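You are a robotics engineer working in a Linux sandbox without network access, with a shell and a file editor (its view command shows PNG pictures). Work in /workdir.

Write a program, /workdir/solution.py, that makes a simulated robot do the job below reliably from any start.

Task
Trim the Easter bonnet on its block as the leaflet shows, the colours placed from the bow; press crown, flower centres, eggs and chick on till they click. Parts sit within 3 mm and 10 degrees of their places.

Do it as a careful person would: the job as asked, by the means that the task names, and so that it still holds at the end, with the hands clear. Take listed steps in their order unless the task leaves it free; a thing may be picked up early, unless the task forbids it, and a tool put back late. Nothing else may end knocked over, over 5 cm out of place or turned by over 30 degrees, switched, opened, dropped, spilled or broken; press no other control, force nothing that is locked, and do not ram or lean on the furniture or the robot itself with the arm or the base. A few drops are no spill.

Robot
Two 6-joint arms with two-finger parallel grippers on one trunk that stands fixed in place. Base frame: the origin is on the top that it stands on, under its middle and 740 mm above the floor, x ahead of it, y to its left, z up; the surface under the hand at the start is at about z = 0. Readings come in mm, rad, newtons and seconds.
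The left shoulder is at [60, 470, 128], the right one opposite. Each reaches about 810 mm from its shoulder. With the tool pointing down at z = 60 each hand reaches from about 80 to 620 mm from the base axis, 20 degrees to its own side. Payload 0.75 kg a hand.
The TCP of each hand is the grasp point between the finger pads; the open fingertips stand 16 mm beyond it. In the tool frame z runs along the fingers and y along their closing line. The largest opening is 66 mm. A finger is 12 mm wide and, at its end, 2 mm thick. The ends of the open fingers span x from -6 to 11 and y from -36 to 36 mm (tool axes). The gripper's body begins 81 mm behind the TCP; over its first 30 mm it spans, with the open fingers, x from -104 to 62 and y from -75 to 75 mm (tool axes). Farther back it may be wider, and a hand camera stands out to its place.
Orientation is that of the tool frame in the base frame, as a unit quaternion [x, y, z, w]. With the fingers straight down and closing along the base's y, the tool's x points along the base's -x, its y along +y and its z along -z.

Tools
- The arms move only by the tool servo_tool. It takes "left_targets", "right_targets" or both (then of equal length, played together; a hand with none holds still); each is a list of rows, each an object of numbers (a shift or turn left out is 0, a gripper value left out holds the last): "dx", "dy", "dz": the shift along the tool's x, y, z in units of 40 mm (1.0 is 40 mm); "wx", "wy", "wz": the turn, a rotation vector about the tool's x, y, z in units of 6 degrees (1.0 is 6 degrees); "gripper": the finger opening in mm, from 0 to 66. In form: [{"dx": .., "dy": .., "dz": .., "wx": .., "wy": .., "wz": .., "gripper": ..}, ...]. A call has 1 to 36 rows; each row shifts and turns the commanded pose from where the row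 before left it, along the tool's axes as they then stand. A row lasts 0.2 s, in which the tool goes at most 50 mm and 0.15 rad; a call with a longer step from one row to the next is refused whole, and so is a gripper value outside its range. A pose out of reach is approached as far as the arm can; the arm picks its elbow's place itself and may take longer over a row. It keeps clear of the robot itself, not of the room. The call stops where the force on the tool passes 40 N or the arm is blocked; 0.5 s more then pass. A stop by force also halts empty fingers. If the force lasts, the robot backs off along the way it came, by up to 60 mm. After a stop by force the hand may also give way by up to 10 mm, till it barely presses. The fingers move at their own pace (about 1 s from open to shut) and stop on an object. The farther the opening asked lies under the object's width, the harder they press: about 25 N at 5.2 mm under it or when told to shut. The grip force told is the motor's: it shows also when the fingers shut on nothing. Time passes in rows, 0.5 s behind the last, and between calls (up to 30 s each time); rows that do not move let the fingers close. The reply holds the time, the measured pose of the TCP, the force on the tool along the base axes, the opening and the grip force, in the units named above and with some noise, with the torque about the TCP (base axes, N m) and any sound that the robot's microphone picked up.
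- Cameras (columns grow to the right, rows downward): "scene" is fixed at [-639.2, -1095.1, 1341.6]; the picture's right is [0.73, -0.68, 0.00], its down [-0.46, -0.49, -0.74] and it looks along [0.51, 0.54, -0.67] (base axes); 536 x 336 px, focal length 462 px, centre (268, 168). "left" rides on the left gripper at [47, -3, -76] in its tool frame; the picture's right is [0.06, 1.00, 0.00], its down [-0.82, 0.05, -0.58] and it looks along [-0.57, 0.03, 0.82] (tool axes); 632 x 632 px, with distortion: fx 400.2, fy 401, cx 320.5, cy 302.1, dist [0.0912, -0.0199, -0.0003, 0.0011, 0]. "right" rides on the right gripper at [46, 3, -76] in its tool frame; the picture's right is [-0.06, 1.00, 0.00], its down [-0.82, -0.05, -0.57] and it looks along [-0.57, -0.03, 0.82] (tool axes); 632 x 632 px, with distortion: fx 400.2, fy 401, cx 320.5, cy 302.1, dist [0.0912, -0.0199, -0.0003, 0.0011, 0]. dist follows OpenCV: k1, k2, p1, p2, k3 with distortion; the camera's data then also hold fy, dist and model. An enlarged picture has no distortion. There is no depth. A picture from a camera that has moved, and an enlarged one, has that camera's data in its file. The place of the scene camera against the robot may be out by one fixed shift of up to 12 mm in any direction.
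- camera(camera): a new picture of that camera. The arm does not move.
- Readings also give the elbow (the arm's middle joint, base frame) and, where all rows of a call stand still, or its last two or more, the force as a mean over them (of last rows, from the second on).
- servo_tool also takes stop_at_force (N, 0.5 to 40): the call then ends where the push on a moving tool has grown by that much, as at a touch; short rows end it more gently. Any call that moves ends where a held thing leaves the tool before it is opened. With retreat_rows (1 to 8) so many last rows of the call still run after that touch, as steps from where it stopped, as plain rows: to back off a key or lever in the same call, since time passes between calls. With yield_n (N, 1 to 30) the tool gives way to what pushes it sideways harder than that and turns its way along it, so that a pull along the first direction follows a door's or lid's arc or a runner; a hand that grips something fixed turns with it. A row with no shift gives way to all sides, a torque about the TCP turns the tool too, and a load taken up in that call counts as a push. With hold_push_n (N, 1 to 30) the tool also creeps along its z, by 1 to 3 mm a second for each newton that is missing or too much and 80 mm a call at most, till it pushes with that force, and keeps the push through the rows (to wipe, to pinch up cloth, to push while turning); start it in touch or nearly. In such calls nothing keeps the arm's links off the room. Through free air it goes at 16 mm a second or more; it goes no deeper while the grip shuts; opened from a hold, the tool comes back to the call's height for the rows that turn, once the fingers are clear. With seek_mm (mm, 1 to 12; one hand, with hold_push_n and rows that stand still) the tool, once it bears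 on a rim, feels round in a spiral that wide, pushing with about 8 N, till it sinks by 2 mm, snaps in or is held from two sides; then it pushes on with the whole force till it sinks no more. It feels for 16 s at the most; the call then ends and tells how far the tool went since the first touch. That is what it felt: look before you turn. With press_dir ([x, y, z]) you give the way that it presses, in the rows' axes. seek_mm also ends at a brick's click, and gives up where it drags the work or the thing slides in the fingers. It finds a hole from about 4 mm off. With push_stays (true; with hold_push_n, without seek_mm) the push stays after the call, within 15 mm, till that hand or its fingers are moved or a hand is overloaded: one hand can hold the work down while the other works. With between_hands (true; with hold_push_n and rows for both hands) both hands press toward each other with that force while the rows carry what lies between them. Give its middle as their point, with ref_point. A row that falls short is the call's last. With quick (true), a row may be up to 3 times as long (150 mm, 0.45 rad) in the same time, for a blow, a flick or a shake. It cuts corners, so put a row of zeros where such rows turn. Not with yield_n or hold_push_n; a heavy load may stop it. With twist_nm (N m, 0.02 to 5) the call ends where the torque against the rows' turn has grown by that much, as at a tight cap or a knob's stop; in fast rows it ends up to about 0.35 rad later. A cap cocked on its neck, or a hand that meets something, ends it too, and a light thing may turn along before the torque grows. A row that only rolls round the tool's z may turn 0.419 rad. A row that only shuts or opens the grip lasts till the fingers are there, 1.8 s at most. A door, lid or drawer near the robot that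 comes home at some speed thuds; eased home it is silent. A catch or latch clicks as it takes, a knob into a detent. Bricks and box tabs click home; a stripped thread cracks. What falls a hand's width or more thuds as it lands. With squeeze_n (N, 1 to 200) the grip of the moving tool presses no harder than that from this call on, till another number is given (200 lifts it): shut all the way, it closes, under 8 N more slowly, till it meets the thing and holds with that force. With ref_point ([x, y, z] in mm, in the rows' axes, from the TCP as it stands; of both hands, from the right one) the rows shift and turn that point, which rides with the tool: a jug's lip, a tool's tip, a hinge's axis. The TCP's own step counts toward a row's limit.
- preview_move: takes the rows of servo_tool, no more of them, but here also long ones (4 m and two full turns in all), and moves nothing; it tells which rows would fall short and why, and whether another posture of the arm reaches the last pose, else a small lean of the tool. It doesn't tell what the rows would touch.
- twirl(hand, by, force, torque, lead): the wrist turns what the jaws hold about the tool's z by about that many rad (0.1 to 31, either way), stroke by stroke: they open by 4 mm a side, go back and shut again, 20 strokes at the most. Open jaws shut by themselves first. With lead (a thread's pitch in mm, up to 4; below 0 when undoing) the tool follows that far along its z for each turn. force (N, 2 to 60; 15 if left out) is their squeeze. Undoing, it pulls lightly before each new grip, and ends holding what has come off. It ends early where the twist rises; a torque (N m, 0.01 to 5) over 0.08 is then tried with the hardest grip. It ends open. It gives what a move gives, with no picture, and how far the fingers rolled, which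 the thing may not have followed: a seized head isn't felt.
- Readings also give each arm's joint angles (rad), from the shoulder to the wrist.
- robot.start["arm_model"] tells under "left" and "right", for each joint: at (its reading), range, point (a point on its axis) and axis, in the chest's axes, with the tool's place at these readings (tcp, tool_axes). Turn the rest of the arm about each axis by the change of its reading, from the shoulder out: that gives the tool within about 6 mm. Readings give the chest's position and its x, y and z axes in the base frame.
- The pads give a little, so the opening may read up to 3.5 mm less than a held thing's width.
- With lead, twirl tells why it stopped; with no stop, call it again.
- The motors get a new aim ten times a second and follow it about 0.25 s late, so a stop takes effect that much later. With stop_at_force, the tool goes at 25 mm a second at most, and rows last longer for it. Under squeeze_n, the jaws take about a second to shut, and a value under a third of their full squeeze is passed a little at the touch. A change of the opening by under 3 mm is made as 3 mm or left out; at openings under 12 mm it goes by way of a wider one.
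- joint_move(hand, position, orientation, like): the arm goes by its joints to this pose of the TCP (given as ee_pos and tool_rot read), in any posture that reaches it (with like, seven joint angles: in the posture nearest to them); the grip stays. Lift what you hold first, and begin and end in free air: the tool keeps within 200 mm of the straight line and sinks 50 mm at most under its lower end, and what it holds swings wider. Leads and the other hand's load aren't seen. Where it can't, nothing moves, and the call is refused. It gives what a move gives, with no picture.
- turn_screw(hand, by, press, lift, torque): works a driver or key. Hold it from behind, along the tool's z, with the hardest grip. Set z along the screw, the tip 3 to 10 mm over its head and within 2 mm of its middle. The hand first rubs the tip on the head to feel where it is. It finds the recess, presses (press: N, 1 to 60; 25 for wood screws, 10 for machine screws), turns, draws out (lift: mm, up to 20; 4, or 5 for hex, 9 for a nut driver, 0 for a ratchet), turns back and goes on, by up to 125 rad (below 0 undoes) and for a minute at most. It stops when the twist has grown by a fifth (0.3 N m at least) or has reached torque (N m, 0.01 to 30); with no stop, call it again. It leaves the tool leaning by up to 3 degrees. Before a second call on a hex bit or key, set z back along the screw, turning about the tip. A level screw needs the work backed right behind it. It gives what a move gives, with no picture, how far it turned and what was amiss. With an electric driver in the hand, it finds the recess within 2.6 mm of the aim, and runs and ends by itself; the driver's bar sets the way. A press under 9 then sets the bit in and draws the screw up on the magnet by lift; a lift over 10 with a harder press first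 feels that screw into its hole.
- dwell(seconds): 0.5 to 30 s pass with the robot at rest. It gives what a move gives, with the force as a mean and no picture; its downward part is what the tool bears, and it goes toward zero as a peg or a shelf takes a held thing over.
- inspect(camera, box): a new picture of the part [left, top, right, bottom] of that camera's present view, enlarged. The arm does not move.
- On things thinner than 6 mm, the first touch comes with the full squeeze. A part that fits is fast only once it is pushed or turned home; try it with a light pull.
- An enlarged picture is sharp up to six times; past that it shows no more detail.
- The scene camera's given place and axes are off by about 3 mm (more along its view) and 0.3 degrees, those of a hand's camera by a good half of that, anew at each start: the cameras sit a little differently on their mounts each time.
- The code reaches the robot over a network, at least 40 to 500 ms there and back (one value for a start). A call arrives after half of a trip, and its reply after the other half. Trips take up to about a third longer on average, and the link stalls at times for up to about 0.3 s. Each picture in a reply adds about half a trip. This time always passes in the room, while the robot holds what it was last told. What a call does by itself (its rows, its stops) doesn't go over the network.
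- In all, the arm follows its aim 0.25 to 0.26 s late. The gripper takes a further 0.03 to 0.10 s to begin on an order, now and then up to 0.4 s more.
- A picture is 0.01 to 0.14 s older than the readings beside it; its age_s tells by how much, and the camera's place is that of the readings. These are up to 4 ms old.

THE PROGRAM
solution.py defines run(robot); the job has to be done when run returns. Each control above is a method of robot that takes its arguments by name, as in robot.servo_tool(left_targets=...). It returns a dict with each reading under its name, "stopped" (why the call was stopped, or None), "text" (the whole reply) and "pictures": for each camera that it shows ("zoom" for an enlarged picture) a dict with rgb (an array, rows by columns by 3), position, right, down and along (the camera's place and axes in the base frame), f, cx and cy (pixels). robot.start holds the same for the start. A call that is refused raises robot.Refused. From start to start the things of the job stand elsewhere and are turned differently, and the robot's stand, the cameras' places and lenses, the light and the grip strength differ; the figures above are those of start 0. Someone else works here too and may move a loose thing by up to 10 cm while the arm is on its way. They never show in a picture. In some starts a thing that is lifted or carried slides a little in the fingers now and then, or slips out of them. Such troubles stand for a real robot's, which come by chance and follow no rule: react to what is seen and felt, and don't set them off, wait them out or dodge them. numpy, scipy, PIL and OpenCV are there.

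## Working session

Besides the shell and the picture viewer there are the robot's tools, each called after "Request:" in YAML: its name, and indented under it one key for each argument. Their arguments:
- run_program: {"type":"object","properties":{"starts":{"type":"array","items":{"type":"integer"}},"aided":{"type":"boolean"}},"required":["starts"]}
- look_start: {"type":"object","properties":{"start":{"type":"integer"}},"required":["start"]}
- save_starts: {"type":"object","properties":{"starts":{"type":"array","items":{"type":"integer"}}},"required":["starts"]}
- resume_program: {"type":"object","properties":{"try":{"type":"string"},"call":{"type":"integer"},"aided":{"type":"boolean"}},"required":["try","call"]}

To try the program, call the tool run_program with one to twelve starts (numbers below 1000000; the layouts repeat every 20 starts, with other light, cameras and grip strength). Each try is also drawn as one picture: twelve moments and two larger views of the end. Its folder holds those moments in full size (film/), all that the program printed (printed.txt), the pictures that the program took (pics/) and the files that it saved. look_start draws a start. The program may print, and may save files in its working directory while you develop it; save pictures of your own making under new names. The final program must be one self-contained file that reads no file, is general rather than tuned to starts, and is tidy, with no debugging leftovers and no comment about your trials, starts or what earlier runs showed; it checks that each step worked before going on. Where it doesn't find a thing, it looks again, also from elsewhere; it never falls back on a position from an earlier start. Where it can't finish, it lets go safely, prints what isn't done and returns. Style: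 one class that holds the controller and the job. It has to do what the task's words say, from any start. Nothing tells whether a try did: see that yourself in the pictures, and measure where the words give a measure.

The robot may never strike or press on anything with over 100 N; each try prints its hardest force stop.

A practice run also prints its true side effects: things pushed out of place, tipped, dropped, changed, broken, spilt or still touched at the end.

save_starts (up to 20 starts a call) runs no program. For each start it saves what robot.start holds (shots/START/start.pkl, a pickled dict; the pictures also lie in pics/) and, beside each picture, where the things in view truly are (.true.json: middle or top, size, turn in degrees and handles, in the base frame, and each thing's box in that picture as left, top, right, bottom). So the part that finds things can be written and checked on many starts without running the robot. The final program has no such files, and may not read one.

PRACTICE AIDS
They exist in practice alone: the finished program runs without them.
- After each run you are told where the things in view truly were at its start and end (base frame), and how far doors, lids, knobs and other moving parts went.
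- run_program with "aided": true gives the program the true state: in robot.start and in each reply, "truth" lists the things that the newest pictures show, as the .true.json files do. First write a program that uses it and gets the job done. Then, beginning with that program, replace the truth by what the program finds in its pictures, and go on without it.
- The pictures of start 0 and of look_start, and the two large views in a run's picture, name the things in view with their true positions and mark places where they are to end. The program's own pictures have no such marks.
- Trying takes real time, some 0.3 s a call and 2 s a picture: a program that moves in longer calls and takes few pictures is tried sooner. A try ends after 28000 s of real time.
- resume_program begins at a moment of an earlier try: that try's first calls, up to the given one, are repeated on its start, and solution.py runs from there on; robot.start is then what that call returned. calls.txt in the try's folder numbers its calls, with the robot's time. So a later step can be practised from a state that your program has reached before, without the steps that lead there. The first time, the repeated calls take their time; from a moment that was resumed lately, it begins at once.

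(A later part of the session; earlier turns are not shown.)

```bash
cd /workdir; cat src/60_plan.py src/65_handle.py
```

```text
    # ------------------------------------------------------------ planning

    def effort(self, hand, tools, openings, room):
        """What it costs the hand to work at these poses: near its limits, leaning, close to things or where it has failed."""
        cost, able = np.full(len(tools), np.inf), np.flatnonzero(lean_of(tools) < MAX_LEAN)
        openings = np.broadcast_to(openings, len(tools))[able]
        spare = np.minimum(*(self.leeway(self.solve(shifted(tools[able], UP * lift), hand), hand) for lift in (0, HOVER + 10)))
        for opening in np.unique(openings[spare > 0.04]):
            mine = (spare > 0.04) & (openings == opening)
            chosen = tools[able[mine]]
            free = leeway_in(room, chosen, hand_balls(opening))
            cost[able[mine]] = 0.4 / spare[mine] + 3 * lean_of(chosen) ** 2 + np.where(free > -room.give, 5 * np.exp(-free / 2), np.inf)
        for tool in (tool for which, tool in self.failed if which == hand):
            cost += 5 * np.exp(-(norm(tools[:, :3, 3] - tool[:3, 3]) / 20) ** 2 - (angle_between(tools, tool) / 0.4) ** 2)
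        return cost

    def room_for(self, thing, hollow=False):
        """All that is in the way of taking the part: not what lies in it, nor the flowers that it lies in."""
        nested = (other for other in self.things if rides(thing, other) or rides(other, thing))
        return self.room(thing, *nested, hollow=hollow, give=4.5 + min(thing.misses, 6))

    def takings(self, thing, frame):
        """For each hand, the grips on the part in that pose, its width in them and their cost; of a held part, its hold."""
        if thing is self.held and frame is thing.frame:
            return {self.hand: ((frame @ inv(thing.hold))[None], np.array([thing.width]), np.zeros(1))}
        tools, widths = grips(thing.kind, frame)
        room, options = self.room_for(thing), {}
        lifts = np.array([0, 3, 6] if frame is thing.frame and tilt(frame) > 0.5 else [0])
        end_on = (np.abs((tools[:, :3, 2] - 0.47 * tools[:, :3, 0]) @ frame[:3, 2]) > 0.95) * (tilt(frame) > 1)
        for hand in HANDS:
            costs = np.array([self.effort(hand, shifted(tools, UP * lift), astride(widths), room) + lift ** 2 / 3 for lift in lifts])
            cost = costs.min(0) + 2 * end_on + 0.3 * (hand != self.hand)
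            options[hand] = shifted(tools, np.outer(lifts[costs.argmin(0)], UP)), widths, cost
        return options

    def best_move(self, thing, frame, goals, onward, room, seating=False):
        """The cheapest way to take the part from that pose and put it at one of the goals, each with its onward cost."""
        best = SimpleNamespace(cost=np.inf)
        for hand, (tools, widths, taking) in self.takings(thing, frame).items():
            able = np.flatnonzero(taking < best.cost)
            puts = goals[:, None] @ inv(frame) @ tools[able]
            cost = self.effort(hand, puts.reshape(-1, 4, 4), np.tile(astride(widths[able], 5), len(goals)), room)
            cost = cost.reshape(puts.shape[:2]) + taking[able] + np.reshape(onward, (-1, 1))
            cost += 0.1 * np.arccos(np.clip(np.sum(puts[..., :3, 1] * tools[able, :3, 1], -1), -1, 1))
            if seating:
                cost += np.where(lean_of(puts) < SEAT_LEAN + 0.1 * bool(self.held), 10 * lean_of(puts) ** 2, np.inf)
            if cost.size and cost.min() < best.cost:
                goal, k = np.unravel_index(cost.argmin(), cost.shape)
                best = SimpleNamespace(cost=cost.min(), hand=hand, tool=tools[able[k]], width=widths[able[k]], goal=goals[goal],
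                                       seating=seating)
        return best

    def free_spots(self, thing, count=7):
        """Open places on the table, away from the bonnet but near to it and to the part."""
        spots = np.array([[x, y, 0.] for x in range(110, 480, 15) for y in range(-330, 560, 15)])
        room, block = self.room(thing), self.the("block").frame[:3, 3]
        free = np.minimum(clearance(room, spots[:, None]), norm(spots - block) - 105)
        score = np.minimum(free, 75) - 0.07 * (norm(spots - block) + norm(spots - thing.frame[:3, 3]))
        chosen = []
        for k in np.argsort(-score):
            if free[k] >= min(SHAPES[thing.kind].radius + 12, free.max()) and all(norm(spots[k] - spot) > 90 for spot in chosen):
                chosen.append(spots[k])
        return np.array(chosen[:count])

    def stack(self, step):
        """The cups that are on this step's pin, from the bottom up."""
        cups = [thing for thing in self.things if thing.step and thing.step[1] == step[1] and thing.kind in (*CUPS, "nest")]
        return sorted(cups, key=lambda thing: thing.frame[2, 3])

    def seat(self, step, like=None):
        """Where the step's part belongs; of the poses that are right, the one most like the given one."""
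        brim = self.the("brim")
        frame = seat_of(step, brim.frame if brim.step else pose(self.the("block").frame[:3, 3] + UP * BLOCK_TOP))
        return frame if like is None else most_like(variants(step[0][0], frame), like)

    def plan(self, thing, step):
        """The part's next move: to its seat if it is due, else upright onto the table, else to lie better than it does."""
        kind, due = thing.kind, thing.sort == step[0]
        step = next(own for own in [step, *STEPS] if own[0] == thing.sort)
        seats, room, seat_room = variants(kind, self.seat(step)), self.room(thing), self.room(thing, *self.stack(step))
        moves = [self.best_move(thing, thing.frame, seats, 0, seat_room, True)] if due else []
        if moves and moves[0].cost < (np.inf if kind == "brim" else 12):
            return moves[0]
        spots, yaws = self.free_spots(thing), np.arange(24) * np.pi / 12
        onward = [6 + min(self.best_move(thing, standing(spot, 0), seats, 0, seat_room, True).cost, 25) for spot in spots]
        uprights = np.array([standing(spot, yaws) for spot in spots])
        moves.append(self.best_move(thing, thing.frame, uprights.reshape(-1, 4, 4), np.repeat(onward, len(yaws)), room))
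        if min(move.cost for move in moves) > 30 and tilt(thing.frame) > 0.5:
            for k in np.argsort(onward)[:3]:
                if kind in ROLLING:
                    goals = tipped(kind, thing.frame, LYING[kind], spots[k], yaws[::2])
                    later = [6 + self.best_move(thing, goal, uprights[k], onward[k], room).cost for goal in goals]
                else:
                    tips = np.linspace(0.4, tilt(thing.frame), 6)
                    tips = np.array([80, 90, 100, 112]) * DEG if upturned(kind, thing.frame) else tips
                    goals = tipped(kind, thing.frame, tips, spots[k], yaws[::2, None]).reshape(-1, 4, 4)
                    later = onward[k] + 10 + 12 * tilt(goals) + 60 * np.maximum(tilt(goals) - np.pi / 2, 0) * (kind in CUPS)
                moves.append(self.best_move(thing, thing.frame, goals, later, room))
        self.note("plan", np.array([move.cost for move in moves]))
        return min(moves, key=lambda move: move.cost)

    def plan_nudge(self, thing):
        """The cheapest stroke of a hand's shut fingers that pushes the part toward open ground."""
        form, place = SHAPES[thing.kind], middle(thing.kind, thing.frame)
        size, floor = max(form.radius, form.height / 2), max(levels(thing.kind, thing.frame).min(), 0)
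        full, solid, hollow = self.room(), self.room_for(thing), self.room_for(thing, True)
        rots = downward(np.arange(12)[:, None] * np.pi / 6, np.array([0, 25, 45]) * DEG).reshape(-1, 3, 3)
        options = []
        for way, (back, ahead) in product(circle(1, 0, 24), ((size + 7, 30), (size + 7, 60), (60, 60))):
            track = place + np.outer(np.linspace(10, ahead, 5), way)
            tight = max(0, min(form.radius, form.height / 2) - 3 - clearance(hollow, track))
            gain = min(clearance(solid, track[-1:]) - size, 25) - 5 * tight
            tips = np.r_[place[:2], floor + 6] + np.outer(np.linspace(-back, ahead - size, 6), way)
            tools = pose(tips[:, None] - rots @ FINGERTIP, rots)
            for hand in HANDS:
                costs = self.effort(hand, tools[1:].reshape(-1, 4, 4), 0, hollow).reshape(5, -1).max(0)
                costs += self.effort(hand, tools[0], 0, full)
                options.append(SimpleNamespace(cost=costs.min() - gain, hand=hand, ends=tools[[0, -1], costs.argmin()]))
        self.note("nudge", *[(o.cost, place, o.hand, gap(o.ends[1], o.ends[0])[:3], lean_of(o.ends[0]) / DEG) for o in [min(options, key=lambda option: option.cost)]][0])
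        return min(options, key=lambda option: option.cost)

    # ------------------------------------------------------------ handling

    def pick(self, thing, move):
        """Look at the part from close by and take hold of it. False if it wasn't as expected."""
        def grip_on_it():
            return most_like(grips(thing.kind, thing.frame)[0], move.tool)

        self.use(move.hand)
        tool, lift = move.tool, UP * (move.tool[2, 3] - grip_on_it()[2, 3])
        above = UP * (np.max(posts_of(thing)[:1 if thing.kind == "crown" else None, 3]) + 6 - carry(tool, FINGERTIP[None])[0, 2])
        self.travel(self.near(shifted(tool, UP * (110 if thing.kind == "brim" else HOVER))), astride(move.width))
        for stage in range(4):
            if not self.refit(thing):
                return False
            aimed, tool = tool, shifted(grip_on_it(), lift)
            if norm(gap(tool, move.tool)[:3]) > 12:
                return False
            if stage and norm(gap(tool, aimed)[:2]) < 1:
                break
            self.settle(shifted(tool, above), tolerance=0.7)
        left = self.alight(tool, 2.5 * upturned(thing.kind, thing.frame))
        if left > 3 + (len(self.failed) > 1) or not self.refit(thing):
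            self.note("not down", left)
            return False
        self.grip(SOFT.get(thing.kind, 0) * move.width)
        self.note("gripped", thing.kind, left, self.opening[self.hand], self.reply[self.hand + "_finger_force"], gap(self.tool(), tool)[:3])
        if not (0.6 if thing.kind in SOFT else 0.85) * move.width - 2 < self.opening[self.hand] < move.width + 4:
            self.set_fingers(astride(move.width), 2)
            return False
        self.held, thing.hold, thing.hold_quality, thing.width = thing, inv(self.tool()) @ thing.frame, 0.7, move.width
        thing.hold[1, 3] -= middle(thing.kind, thing.hold)[1]
        self.clicked = False
        return True

    def nudge(self, thing, stroke):
        """Push a part that can't be gripped where it lies."""
        start, end = stroke.ends
        self.failed.append((stroke.hand, start))
        self.use(stroke.hand)
        self.travel(self.near(shifted(start, UP * HOVER)))
        self.grip()
        self.settle(shifted(start, UP * 25), tolerance=1.5)
        thing.known = ROUGH
        if self.lower(start) < 5:
            thing.frame = shifted(thing.frame, 0.5 * gap(end, start)[:3])
            self.glide(end, 4, may_stop=True)
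            self.glide(start, 8)
        self.rise(HOVER)

    def spread(self, opening):
        """Open the fingers that far. False if something holds them back."""
        self.set_fingers(opening, 2)
        return self.opening[self.hand] > min(opening, WIDEST) - 2

    def let_go(self, seated):
        """Open the fingers a little and draw them off upward; where they jam in the flower around, let go from higher up."""
        self.relax()
        thing, self.held, start = self.held, None, self.tool()
        thing.frame, thing.known = start @ thing.hold, ROUGH
        nested = seated and thing.kind in ("large", "small", "centre")
        opening = max(self.opening[self.hand] + 4.5, thing.width + 3.5)
        for lift in (3, 6, 9, 0):
            if self.spread(opening) and nested:
                self.rise(12, 4)
                nested = not self.spread(opening + 8)
            if not nested or not lift:
                break
            self.note("JAMMED", self.opening[self.hand], opening)
            self.glide(start, 4)
            self.grip()
            self.glide(shifted(start, UP * lift))
        self.rise(start[2, 3] + (HOVER if seated else 35) - self.tool()[2, 3], 7)

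    def put(self, goal):
        """Set the held part down on the table."""
        thing = self.held
        self.travel(self.near(shifted(goal, UP * 25) @ inv(thing.hold)))
        if thing.known == SURE:
            self.check_hold(self.look())
        tool = goal @ inv(thing.hold)
        if lean_of(tool) > MAX_LEAN + 0.1:
            return
        self.settle(shifted(tool, UP * 8), tolerance=5)
        left = self.lower(tool, 1.)
        self.note("put", left, gap(self.tool() @ thing.hold, goal) * [1, 1, 1, 57, 57, 57])
        steady = thing.known == SURE and left < 3 and tilt(goal) < 0.01 and thing.kind != "chick"
        self.let_go(seated=False)
        if steady:
            thing.frame, thing.known = standing([*thing.frame[:2, 3], 0], heading(thing.frame[:3, 0])), SURE

    def set_down(self):
        """Lay the held part on the table, however it sits in the fingers."""
        thing, spots = self.held, self.free_spots(self.held)
        tools = pose(spots + UP * 60, downward(heading(spots - SHOULDER[self.hand])))
        tool = tools[np.argmin(self.effort(self.hand, tools, WIDEST, self.room()))]
        fall = min(levels(thing.kind, tool @ thing.hold).min(), carry(tool, FINGERTIP[None])[0, 2] - 3)
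        self.put(shifted(tool @ thing.hold, -UP * fall))

    def sighting(self, tool, point):
        """The tool's pose, shifted sideways so that its camera sees the point past what it holds."""
        camera, ray = (tool @ self.mounts[self.hand])[:3, 3], tool[:3, 2] - 0.1 * tool[:3, 0]
        return shifted(tool, point - camera - ray * (point[2] - camera[2]) / ray[2])

    def slip_on(self, step, goal):
        """Bring the held part over its pin or post and lower it to its seat. False if it doesn't get there."""
        thing, (height, tip, _) = self.held, SEATS[self.held.kind]
        on_brim, clear, views = thing.kind != "brim", tip - height, []
        misses = sum(norm((tool @ thing.hold - goal)[:3, 3]) < 8 for _, tool in self.failed)
        aside = spin(2, 2.4 * misses)[:, 0] * np.clip(misses - 1, 0, 1.5)

        def seat(lift):
            return shifted(self.seat(step, goal), UP * lift + aside * (lift > 0))

        def over(lift):
            return seat(lift) @ inv(thing.hold)

        for stage in range(2):
            if stage:
                self.travel(self.near(over(clear + 20)))
                self.glide(over(clear + 10))
            else:
                outlooks = np.array([self.near(self.sighting(over(clear + lift), seat(clear)[:3, 3]) if on_brim else over(clear + lift))
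                                     for lift in np.arange(max(23, CROWN_PIN_TOP + 9 - tip), 100, 8)])
                self.travel(outlooks[np.argmax(np.minimum(self.headroom(outlooks), 12))])
            views.append(self.look())
            self.check_hold(views[-1])
            if on_brim and not self.check_bonnet(views) and stage:
                self.the("block").known = ROUGH
                return False
            if lean_of(over(0)) > SEAT_LEAN + 0.15:
                return False
        self.check_below(views[0], step)
        self.settle(over(clear + 5), thing.hold[:3, 3])
        self.lower(over(clear - 8))
        self.check_hold(self.look())
        off = gap(self.tool() @ thing.hold, seat(clear - 8))
        self.note("entered", off * [1, 1, 1, 57, 57, 57], self.reply[self.hand + "_force"])
        if off[2] < 4 and norm(off[3:5]) < 0.15:
            left = self.lower(over(0), 1.5) if thing.kind != "chick" else 0
            self.note("lowered", left, gap(self.tool(), over(0)) * [1, 1, 1, 57, 57, 57], self.reply[self.hand + "_force"])
            if left < 3.5 or self.clicked:
                return True
        self.rise(over(clear + 15)[2, 3] - self.tool()[2, 3], 5)
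        if not on_brim:
            self.the("block").known = ROUGH
        return False

    def press(self, sideways):
        """Push straight down, harder and harder, till there is a click; give up if the hand slides off sideways by that much."""
        start, hand = self.tool(), self.hand
        q, aim = self.q[hand], joints(hand, self.command[hand])
        levers = links(hand, q + np.eye(6) / 1000)[0][:, 2, 3] - links(hand, q)[0][2, 3]
        for force in range(3, 40, 3):
            moved = gap(self.tool(), start)
            if self.clicked or self.reply[hand + "_force"][2] > 32 or moved[2] < -10 or norm(moved[:2]) > sideways:
                break
            if not self.play(links(hand, aim + force * SAG * levers)[0][None], may_stop=True):
                break
            self.note("press", gap(self.tool(), start)[:3], self.reply[self.hand + "_force"])

    def tap(self, thing, step):
        """Press the part on its pin home with the fingertips. True if it clicked."""
        point, opening = CLICKING[thing.kind]
        rots = downward(np.arange(24)[:, None] * np.pi / 12, LEANS[[0, 1, 3]]).reshape(-1, 3, 3)

        def tools():
            return pose(carry(thing.frame, point[None]) - rots @ FINGERTIP, rots)

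        room = self.room(thing, *self.stack(step))
        costs = [self.effort(hand, tools(), opening, room) + 10 * lean_of(tools()) ** 2 + (hand != self.hand) for hand in HANDS]
        side, k = np.unravel_index(np.argmin(costs), np.shape(costs))
        self.failed.append((HANDS[side], tools()[k]))
        self.use(HANDS[side])
        self.travel(self.near(shifted(tools()[k], UP * HOVER)))
        self.refit(thing)
        self.set_fingers(opening, 2, squeeze_n=200)
        self.settle(shifted(tools()[k], UP * 5), tolerance=0.7)
        self.lower(tools()[k], 1.)
        self.press(5)
        self.relax()
        self.rise(35)
        return self.clicked

    # ------------------------------------------------------------ the steps

    def undone(self):
        return [step for step in STEPS if all(thing.step != step for thing in self.things)] + self.checks

    def tick_off(self, thing, step):
        thing.frame, thing.step, thing.known = self.seat(step, thing.frame), step, SURE
        self.failed, self.clicked = [], False
        if thing.kind == "brim":
            self.the("block").known = ROUGH
        self.note("DONE", step)

    def next_part(self, step):
        """The part to deal with next: a lost one, one astray by the bonnet, else the step's own or what lies in that."""
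        block = self.the("block").frame[:3, 3]
        loose = [thing for thing in self.things if not thing.step and thing.kind != "block"]
        own = [thing for thing in loose if thing.sort == step[0]]
        urgent = [thing for thing in loose if thing.known == LOST and (thing.sort == step[0] or 3 * thing.sweeps <= len(self.failed))]
        urgent += [thing for thing in loose if thing.known != LOST and thing.kind != "brim"
                   and norm((middle(thing.kind, thing.frame) - block)[:2]) < 95 + SHAPES[thing.kind].radius]
        thing = urgent[0] if urgent else own[0] if len(own) == 1 else min(own, key=lambda thing: self.plan(thing, step).cost)
        return next((other for other in loose if LOST not in (thing.known, other.known) and rides(other, thing)), thing)

    def fetch(self, step):
        """With empty hands, do what the step calls for next: look for its part, press it home, free it or pick it up."""
        thing = self.next_part(step)
        if thing.known != SURE:
            return self.locate(thing)
        if thing.sort == step[0] and self.in_place(thing, step):
            if thing.kind not in CLICKING or self.clicked or any(self.tap(thing, step) for _ in range(2)):
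                return self.tick_off(thing, step)
        move = self.plan(thing, step)
        self.note("move", step, thing.sort, move.cost, *([move.hand, move.seating, lean_of(move.tool) / DEG, tilt(move.goal) / DEG] if move.cost < np.inf else []), middle(thing.kind, thing.frame), tilt(thing.frame) / DEG)
        thing.misses += 1
        if (move.cost > 90 or thing.misses % 5 == 0) and (stroke := self.plan_nudge(thing)).cost < max(move.cost, 60):
            return self.nudge(thing, stroke)
        if move.cost == np.inf:
            thing.known = ROUGH
            raise RuntimeError(f"the {thing.sort[1]} {thing.kind} can't be reached")
        self.failed.append((move.hand, move.tool))
        if self.pick(thing, move):
            self.rise(30)
            self.check_hold(self.look())
            self.failed.pop()
            thing.misses = 0
        else:
            thing.known = ROUGH
            self.rise(35)

    def deliver(self, step):
        """Seat the held part, or put it down where it can be taken better."""
        thing = self.held
        move = self.plan(thing, step) if thing.known == SURE == self.the("block").known else None
        if move is None or move.cost == np.inf:
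            self.set_down()
        elif not move.seating:
            self.put(move.goal)
        elif not self.slip_on(step, move.goal):
            self.failed.append((self.hand, move.goal @ inv(thing.hold)))
        else:
            if thing.kind in CLICKING and thing.kind != "chick" and not self.clicked:
                self.grip()
                self.press(3)
            self.let_go(seated=True)
            if self.clicked if thing.kind in CLICKING else thing.kind == "brim" or self.check_seat(thing, step):
                self.tick_off(thing, step)

    def straighten(self, step):
        """Look the finished flower over, and turn back the lowest of its layers that has been twisted."""
        stack = self.stack(step)[::-1]
        view = self.look_at(stack[0].frame[:3, 3], 180, wish=-UP)
        if not self.check_bonnet([view]):
            self.the("block").known = ROUGH
            return
        twisted = [(thing, turn) for thing in stack if abs(turn := self.twist(view, thing)) > 7 * DEG]
        if not twisted:
            self.checks, self.failed = self.checks[1:], []
            return
        thing, turn = twisted[-1]
        move = self.best_move(thing, thing.frame, self.seat(thing.step, thing.frame)[None], 0, self.room(*stack), True)
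        if move.cost == np.inf:
            raise RuntimeError(f"the {thing.sort[1]} {thing.kind} can't be reached")
        self.failed.append((move.hand, move.tool))
        if self.pick(thing, move):
            self.glide(thing.frame @ pose(rot=spin(2, turn)) @ inv(thing.frame) @ self.tool(), 6)
            self.let_go(seated=True)
        else:
            self.rise(35)

    def advance(self):
        """Take the next action toward the first step that isn't done."""
        step = self.undone()[0]
        if self.held:
            self.deliver(step)
        elif self.the("block").known != SURE:
            self.review()
        elif step in self.checks:
            self.straighten(step)
        else:
            self.fetch(step)

    def withdraw(self):
        """Put down what is held, and bring the hand up out of the way."""
        if self.held:
            self.set_down()
        self.travel(lookout(self.hand, *HOME), WIDEST)

    def recover(self):
        """After a mishap, feel whether the part is still in the fingers, and draw the hand up."""
        thing = self.held
        if thing and (self.clicked or thing.step):
            self.let_go(seated=True)
        elif thing:
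            self.set_fingers(0, 8)
            if self.opening[self.hand] < 0.4 * thing.width:
                self.held, thing.frame, thing.known = None, self.tool() @ thing.hold, LOST
                self.set_fingers(astride(thing.width, 4), 2)
        if self.leeway(self.q[self.hand]) < 0:
            self.sink(-50, 10, may_stop=True)
        elif self.tool()[2, 3] < 200:
            self.rise(30)
        if self.held and thing.known == SURE:
            self.check_hold(self.look())

    def attempt(self, action):
        """Carry out the action, after recovering from an earlier mishap. False if there is a new one."""
        try:
            if self.mishap:
                self.mishap = None
                self.recover()
            action()
        except MISHAPS + (self.robot.Refused,) as mishap:
            self.note("MISHAP", mishap, self.held and self.held.sort, self.tool()[:3, 3])
            self.mishap = str(mishap) or "an error"
        return not self.mishap

    def work(self):
        """Go through the steps till all are done or one has had all its tries; at the end the hands are empty and clear."""
        if any(self.attempt(self.survey) for _ in range(3)):
            spent = Counter()
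            while (steps := self.undone()) and spent[steps[0]] < (PATIENCE if steps[0] in STEPS else 12):
                spent[steps[0]] += 1 if self.attempt(self.advance) else 3
            any(self.attempt(self.withdraw) for _ in range(5))
        if self.mishap:
            print("Stopped:", self.mishap)
        for (kind, colour), _ in self.undone():
            print(f"Not done: the {colour} {kind} isn't in its place.")


def run(robot):
    Milliner(robot).work()
```

```bash
cd /workdir; cat src/50_job.py
```

```text
# ---------------------------------------------------------------- the job

# The leaflet's steps: the part, and the angle of its pin counter-clockwise from the bow (None: in the middle).
STEMS, PEGS = (80, 200, 320), (20, 140, 260)
STEPS = [(("brim", "straw"), None), (("crown", "straw"), None), (("band", "lilac"), None),
         *((("leaf", "green"), angle) for angle in STEMS),
         *((("large", colour), angle) for colour, angle in zip(("pink", "lilac", "purple"), STEMS)),
         *((("small", colour), angle) for colour, angle in zip(("purple", "white", "pink"), STEMS)),
         *((("centre", "gold"), angle) for angle in STEMS),
         *((("egg", colour), angle) for colour, angle in zip(("blue", "orange", "lime"), PEGS)),
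         (("nest", "brown"), None), (("chick", "gold"), None)]
# For each part: the height of its seat over the brim's underside, that of the tip it slips over, and its turn from the bow.
SEATS = {"brim": (0, 27.5, 0), "crown": (DECK, 27.5, 0), "band": (DECK, DECK + CROWN_TOP, 0),
         "leaf": (3.3, STEM_TOP, 30), "large": (6.4, STEM_TOP, 0), "small": (9.3, STEM_TOP, 30),
         "centre": (11.7, STEM_TOP, 0), "egg": (DECK, PEG_TOP, 0),
         "nest": (38.3, DECK + CROWN_PIN_TOP, 0), "chick": (41, DECK + CROWN_PIN_TOP, 0)}
# The parts that click home: the point where fingertips can press them, and how far apart the fingers are for that.
CLICKING = {"crown": (UP * CROWN_TOP, 28), "centre": (UP * 24, 0), "egg": (UP * 33.9, 0), "chick": (HEAD + UP * 9.4, 0)}
PATIENCE = 70    # actions that one step may take
MISHAPS = (RuntimeError, ValueError, cv2.error)
BRIM_SLACK = [5, 5, 1, 0.006, 0.006, 0.1]
# Places to look from: bearing and distance from the shoulder, height, and the tool's lean, roll and sideways lean.
HOME = (10, 300, 300, 0, 0, 0)
LOOKOUTS = [(10, 300, 310, -8, 0, 0), (35, 290, 310, -8, 0, 0), (60, 300, 300, -10, 30, 10), (85, 330, 290, -5, -30, -10),
            (85, 460, 230, 0, 60, 0), (65, 480, 220, 0, -70, 20), (50, 420, 260, -5, -110, 0), (45, 380, 250, -10, 70, -25),
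            (20, 350, 280, -5, 120, 0), (10, 330, 300, 0, 90, 0), (10, 400, 260, -5, 60, 0), (40, 460, 260, 25, 0, 0)]
RUN_IN = 11.
ROW_UNITS = np.repeat([40, 6 * DEG], 3)
SAG = np.array([0, -2.65, -2.5, -12, -12, 0]) / 1000     # how far each joint's aim has to lead it for each N m of weight,
STICK = np.array([4.8, 2.5, 7.2, 1.8, 1.8, 4]) / 1000       # how far to overcome its friction,
DRAG = np.array([0, 1.3, 0, 0, 0, 0]) / 1000            # and how much that grows with the weight


def lookout(hand, bearing, distance, height, lean, roll, side):
    """Joint angles for a place to look from; the left arm's are mirrored."""
    bearing, roll, side = np.array([bearing, roll, side]) * DEG * (-1 if hand == "left" else 1)
    rot = spin(2, bearing) @ spin(0, side) @ downward(0, lean * DEG) @ spin(2, roll)
    return joints(hand, pose(SHOULDER[hand] * [1, 1, 0] + spin(2, bearing) @ [distance, 0, height], rot))


def seat_of(step, brim):
    (kind, _), angle = step
    height, _, twist = SEATS[kind]
    place = spin(2, (angle or 0) * DEG) @ [ORBIT * (angle is not None), 0, height]
    return brim @ standing(place, twist * DEG)


class Milliner:
    """Drives both arms and trims the bonnet."""

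    def __init__(self, robot):
        self.robot = robot
        self.q, self.command, self.opening, self.given_mounts, self.tables = {}, {}, {}, {}, {}
        self.errors = {hand: np.zeros(len(ERROR_SPREAD)) for hand in HANDS}
        self.things, self.failed, self.heights, self.field, self.wall = [], [], None, None, np.inf
        self.checks = [(("flower", colour), angle) for (kind, colour), angle in STEPS if kind == "large"]
        self.adrift = set()     # the hands whose aim isn't known exactly since a stop
        self.hand, self.held, self.clicked, self.mishap = "left", None, False, None
        self.read(robot.start)
        for hand in HANDS:
            self.given_mounts[hand] = inv(links(hand, self.q[hand])[0]) @ given_frame(robot.start["pictures"][hand])
        self.mounts = dict(self.given_mounts)

    def note(self, *words):
        pass

    def show(self, *words):
        pass

    # ------------------------------------------------------------ moving

    def listen(self, reply):
        for sound in re.findall("snap|click|pop", str(reply.get("heard"))):
            self.clicked = sound != "pop"

    def read(self, reply):
        self.reply = reply
        self.listen(reply)
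        for hand in HANDS:
            rot = Rotation.from_quat(reply[hand + "_tool_rot"]).as_matrix()
            self.q[hand] = joints(hand, pose(reply[hand + "_ee_pos"], rot))
            self.opening[hand] = reply[hand + "_grip_width"]

    def tool(self):
        return true_tool(self.hand, self.q[self.hand], self.errors[self.hand])

    def solve(self, tools, hand=None):
        return true_joints(hand or self.hand, tools, self.errors[hand or self.hand])

    def leeway(self, q, hand=None):
        """Below zero, these joint angles are out of reach."""
        return leeway(hand or self.hand, q, self.wall)

    def near(self, tool):
        """Joint angles for that pose, with the tool leaning outward as much as it takes to reach it."""
        axis = np.cross(tool[:3, 3] - SHOULDER[self.hand], UP)
        q = self.solve(np.array([nudged(tool, np.r_[0, 0, 0, axis / norm(axis) * lean * DEG]) for lean in range(0, 30, 3)]))
        return q[np.argmax(np.minimum(self.leeway(q), 0.04))]

    def play(self, aims, opening=None, may_stop=False, **options):
        """Send the working arm's aim through these poses, one a row. False if it was stopped, where that may be."""
        hand, ends, aims = self.hand, [self.command[self.hand], *aims], []
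        for start, end in zip(ends, ends[1:]):
            step = gap(end, start)
            aims += [*between(start, end, 2 + int(max(norm(step[:3]) / 45, norm(step[3:]) / 0.14)))[1:]]
        for first in range(0, len(aims), 36):
            rows, command = [], self.command[hand]
            for tool in aims[first:first + 36]:
                step = gap(inv(command) @ tool, pose())
                step = np.r_[step[:3].round(1), step[3:].round(3)]
                command = command @ nudged(pose(), step)
                rows.append(dict(zip(("dx", "dy", "dz", "wx", "wy", "wz"), (step / ROW_UNITS).tolist())))
            if opening is not None:
                rows[0]["gripper"] = float(np.clip(opening, 0, WIDEST))
            self.read(self.robot.servo_tool(**{hand + "_targets": rows}, **options))
            self.command[hand] = links(hand, self.q[hand])[0] if self.reply["stopped"] else command
            if self.reply["stopped"] or "out of reach" in self.reply["text"]:
                self.adrift.add(hand)
            if self.reply["stopped"] and not may_stop:
                raise RuntimeError(self.reply["stopped"])
            if self.reply["stopped"]:
                return False
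        return True

    def follow(self, path, pace, opening=None, **options):
        """Move along a joint path at that many mm a row, leading the soft joints by what weight and friction take."""
        if self.leeway(path).min() < -0.1:
            raise RuntimeError("the way is out of reach")
        walked = np.r_[0, np.cumsum(strides(self.hand, path))]
        ease = 0.3 * (walked[-1] > 2 * pace)
        count = int(np.ceil(walked[-1] / pace * (1 + ease)))
        shares = np.arange(1, count + 1) / count
        shares = shares - ease * np.sin(2 * np.pi * shares) / (2 * np.pi)
        rows = np.array([np.interp(shares * walked[-1], walked, joint) for joint in path.T]).T
        ways = np.clip(np.diff(rows, axis=0, prepend=path[:1]) * count / 0.001, -1, 1)
        rows, ways = np.vstack([rows, rows[-1], rows[-1], rows[-1]]), np.vstack([ways, ways[-1], ways[-1], np.zeros(6)])
        weight = gravity(self.hand, rows)
        return self.play(links(self.hand, rows + SAG * weight + ways * (STICK + DRAG * np.abs(weight)))[0], opening, **options)

    def glide(self, tool, pace=10., opening=None, **options):
        """Move the TCP straight to that pose."""
        return self.follow(self.solve(between(self.tool(), tool)), pace, opening, **options)

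    def shift(self, steps, **options):
        """Shift the aim by these steps, one a row, without turning it; the joints then trail it steadily."""
        return self.play(shifted(self.command[self.hand], np.cumsum(steps, 0)), **options)

    def sink(self, depth, pace=2.5, **options):
        count = int(np.ceil(abs(depth) / pace))
        return self.shift([-UP * depth / count] * count, **options)

    def lower(self, tool, beyond=0.):
        """Sink to the height of that pose or till something is in the way. How much is left to go."""
        left = self.tool()[2, 3] - tool[2, 3]
        for limit in (np.inf, 3, 3, 3):
            depth = min(left + beyond, limit)
            if depth < 0.8:
                break
            self.sink(depth)
            before, left = left, self.tool()[2, 3] - tool[2, 3]
            if before - left < 0.25 * depth:
                break
        return left

    def relax(self):
        self.glide(self.tool(), may_stop=True)

    def alight(self, tool, beyond=0.):
        """Lower the hand to that pose and let it rest; again if the joints have stuck or slipped. How much is left to go."""
        for _ in range(3):
            if self.tool()[2, 3] < tool[2, 3]:
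                self.note("TOO LOW", self.tool()[2, 3] - tool[2, 3])
                self.sink(-10)
            left = self.lower(tool, beyond)
            self.relax()
            if left > 3 or -2 - beyond < self.tool()[2, 3] - tool[2, 3] < 2:
                break
        return left

    def settle(self, tool, point=FINGERTIP, tolerance=0.5):
        """Come down to that pose from above, and again with a better aim till that point of the tool is in its place."""
        self.glide(shifted(tool, UP * RUN_IN))
        q, arm = self.q[self.hand], (tool[:3, 3] - SHOULDER[self.hand]) * [1, 1, 0]
        trail = gap(*links(self.hand, q + np.outer([1, 0], STICK * [0, 1, 1, 0, -1, 0]))[0])[:3]
        self.shift([(trail - UP * RUN_IN) / 5] * 5)
        for attempt in range(7):
            off = (carry(tool, point[None]) - carry(self.tool(), point[None]))[0]
            if norm(off * [1, 1, 0.25]) < tolerance * (1 + attempt / 10):
                break
            swing = np.cross(UP, arm)
            swing *= STICK[0] * np.clip(swing @ off / norm(arm) / 0.4, -1, 1)
            self.shift([UP * RUN_IN + 0.8 * off + swing, 0 * UP, 0 * UP, -swing, *np.outer([0.3, 0.25, 0.2, 0.15, 0.1], -UP * RUN_IN)])
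        self.note("settled", attempt, off)

    def rise(self, height, pace=8.):
        self.follow(np.array([self.near(shifted(self.tool(), UP * lift)) for lift in np.linspace(0, height, 6)]), pace)

    def set_fingers(self, opening, rows=1, **options):
        return self.play(self.command[self.hand][None].repeat(rows, 0), opening, True, **options)

    def grip(self, width=0.):
        """Shut the fingers hard, or with just the force that pinches a soft part to that width."""
        for force in (1, 1.5, 2, 2.5, 3, 4, 5) if width else [200]:
            self.set_fingers(0, 6 if width else 2, squeeze_n=force)
            if width and self.opening[self.hand] <= width:
                break

    def room(self, *ignored, hollow=False, give=4.5):
        """All that is in the way but these things, and how far fingers may crowd it; hollow leaves the space under the brim free."""
        posts = [np.zeros((0, 5))]
        for thing in self.things:
            if thing.known != LOST and all(thing is not other for other in (*ignored, self.held)):
                posts.append(posts_of(thing))
                if hollow and thing.step and thing.kind == "brim":
                    posts[-1][0, 3:] = BLOCK_TOP + 3, BLOCK_TOP - 9
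        return SimpleNamespace(field=self.field, posts=np.vstack(posts), give=give)

    def headroom(self, path, opening=0.):
        """How far the hand and what it holds stay off all things, at each of these joint angles."""
        balls = hand_balls(max(opening, self.opening[self.hand]))
        if self.held:
            points = carry(self.held.hold, part_points(self.held.kind))
            balls = np.vstack([balls, np.c_[points, np.zeros(len(points))]])
        return leeway_in(self.room(), true_tool(self.hand, path, self.errors[self.hand]), balls)

    def route(self, goal, opening):
        """The best joint path to these joint angles: lifted and drawn in to clear the room; a held part goes up first."""
        hand = self.hand
        ends = np.array([self.q[hand], goal])
        tools, best = true_tool(hand, ends, self.errors[hand]), (np.inf, None)
        inward = (SHOULDER[hand] - tools[:, :3, 3]) * [1, 1, 0]
        for level, pull in ((level, pull) for level in (0, 60, 85, 110, 140, 180, 240) for pull in (0, 0.1, 0.25)):
            lifted = shifted(tools, np.maximum(level - tools[:, 2, 3:], 0) * UP + pull * inward)
            corners = np.vstack([ends[0], self.solve(lifted) if level or pull else ends, ends[1]])
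            if np.isnan(corners).any():
                continue
            path = np.vstack([np.linspace(a, b, n, endpoint=False) for a, b, n in zip(corners, corners[1:], (8, 50, 8))] + [goal])
            free, steps = self.headroom(path, opening), strides(hand, path)
            walked = np.r_[0, np.cumsum(steps)]
            wanted = np.minimum(14, np.minimum(free[0] + 0.3 * walked, free[-1] + 0.3 * (walked[-1] - walked)))
            cost = walked[-1] + 40 * max(0, np.max(wanted - free)) ** 2
            cost += 5 * max(0, tools[1, 2, 3] - max(level, tools[0, 2, 3])) * bool(self.held)
            cost += 1e7 * max(0, min(0, self.leeway(ends).min()) - 0.01 - self.leeway(path).min())
            best = min(best, (cost, path), key=lambda pair: pair[0])
        self.note("route", round(best[0]), round(strides(hand, best[1]).sum()))
        return best[1]

    def travel(self, goal, opening=None):
        """Go to these joint angles, clear of all things."""
        if self.leeway(goal) < -0.05:
            raise RuntimeError("the place is out of reach")
        if self.hand in self.adrift:
            self.jump(self.q[self.hand] if self.leeway(self.q[self.hand]) > -0.1 else lookout(self.hand, *HOME))
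        self.follow(self.route(goal, opening or 0), 20 if self.held else 26, opening)
        if norm(links(self.hand, goal)[0][:3, 3] - self.reply[self.hand + "_ee_pos"]) > 40:
            self.adrift.add(self.hand)
            raise RuntimeError("the arm didn't get there")
        q = self.q[self.hand]
        if norm(gap(self.command[self.hand], links(self.hand, q + SAG * gravity(self.hand, q))[0])[:3]) > 6:
            self.note("DRIFT", gap(self.command[self.hand], links(self.hand, q + SAG * gravity(self.hand, q))[0])[:3])
            self.jump(goal)

    def jump(self, q):
        """Let the robot itself take the arm to these joint angles, which gives it a known aim."""
        hand = self.hand
        aim = links(hand, q + SAG * gravity(hand, q))[0]
        like = np.insert(q * ([-1, 1, 1, -1, 1, -1] if hand == "left" else 1), 2, 0)
        self.read(self.robot.joint_move(hand=hand, position=aim[:3, 3].tolist(), like=like.tolist(),
                                        orientation=Rotation.from_matrix(aim[:3, :3]).as_quat().tolist()))
        self.command[hand] = aim
        self.adrift.discard(hand)

    def use(self, hand):
        """Let this hand do the work, with the other one out of its way."""
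        if hand != self.hand:
            self.travel(lookout(self.hand, *HOME))
            self.hand = hand

    # ------------------------------------------------------------ looking

    def picture(self):
        reply = self.robot.camera(camera=self.hand)
        self.listen(reply)
        return reply["pictures"][self.hand]

    def view_of(self, hand, picture):
        view = make_view(picture, self.tables[hand])
        view.hand, view.q = hand, joints(hand, view.frame @ inv(self.given_mounts[hand]))
        return view

    def place_view(self, view):
        view.tool = true_tool(view.hand, view.q, self.errors[view.hand])
        view.frame = view.tool @ self.mounts[view.hand]
        own = fingers(self.opening[view.hand], (0, 20, 40, 60, 85))
        view.shadow = (view.label == LABEL["dark"]) & (cv2.dilate(silhouette(view, own, view.tool), np.ones((15, 15))) == 0)
        hide(view, own, view.tool)
        return view

    def look(self):
        return self.place_view(self.view_of(self.hand, self.picture()))

    def survey(self):
        """Look the table over with both hands; from that, learn the arms' errors, the things' places and the room."""
        for self.hand in HANDS[::-1]:
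            self.jump(lookout(self.hand, *HOME))
        views = []
        for self.hand in HANDS:
            pictures = []
            for place in [*LOOKOUTS, HOME]:
                self.follow(np.linspace(self.q[self.hand], lookout(self.hand, *place), 20), 26)
                pictures += [self.picture()] if place != HOME else []
            self.tables[self.hand] = table_colour(pictures)
            own = [self.view_of(self.hand, picture) for picture in pictures]
            self.mounts[self.hand] = mount_by_fingers(own, self.mounts[self.hand], WIDEST)
            views += [self.place_view(view) for view in own]
        plain = [sort for sort in COUNT if sort[0] not in ROLLING]
        for doubt, sorts in ((1., [sort for sort in plain if sort[0] in ("block", "brim", "large", "leaf")]), (0.2, plain)):
            sightings = [found for view in views for found in spot(view, sorts, doubt)]
            sure = [found for found in sightings if found.quality > 0.6 and found.bare > 0.4 and found.shown > 0.45]
            self.errors = calibrate(sure, self.mounts, self.errors)[0]
            local = [inv(found.view.frame) @ found.frame for found in sightings]
            views = [self.place_view(view) for view in views]
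            for found, frame in zip(sightings, local):
                found.frame = found.view.frame @ frame
        sightings += [found for view in views for found in spot(view, [sort for sort in COUNT if sort[0] in ROLLING])]
        self.things = gather(sightings, views)
        self.heights, self.wall = chart_room(views, [thing for thing in self.things if thing.known != LOST])
        self.field = distance_field(self.heights)

    def the(self, kind):
        return next(thing for thing in self.things if thing.kind == kind)

    def without(self, view, things):
        """The picture with these things blotted out."""
        view = altered(view)
        for thing in things:
            hide(view, SHAPES[thing.kind], view.tool @ thing.hold if thing is self.held else thing.frame, 4)
        return view
```

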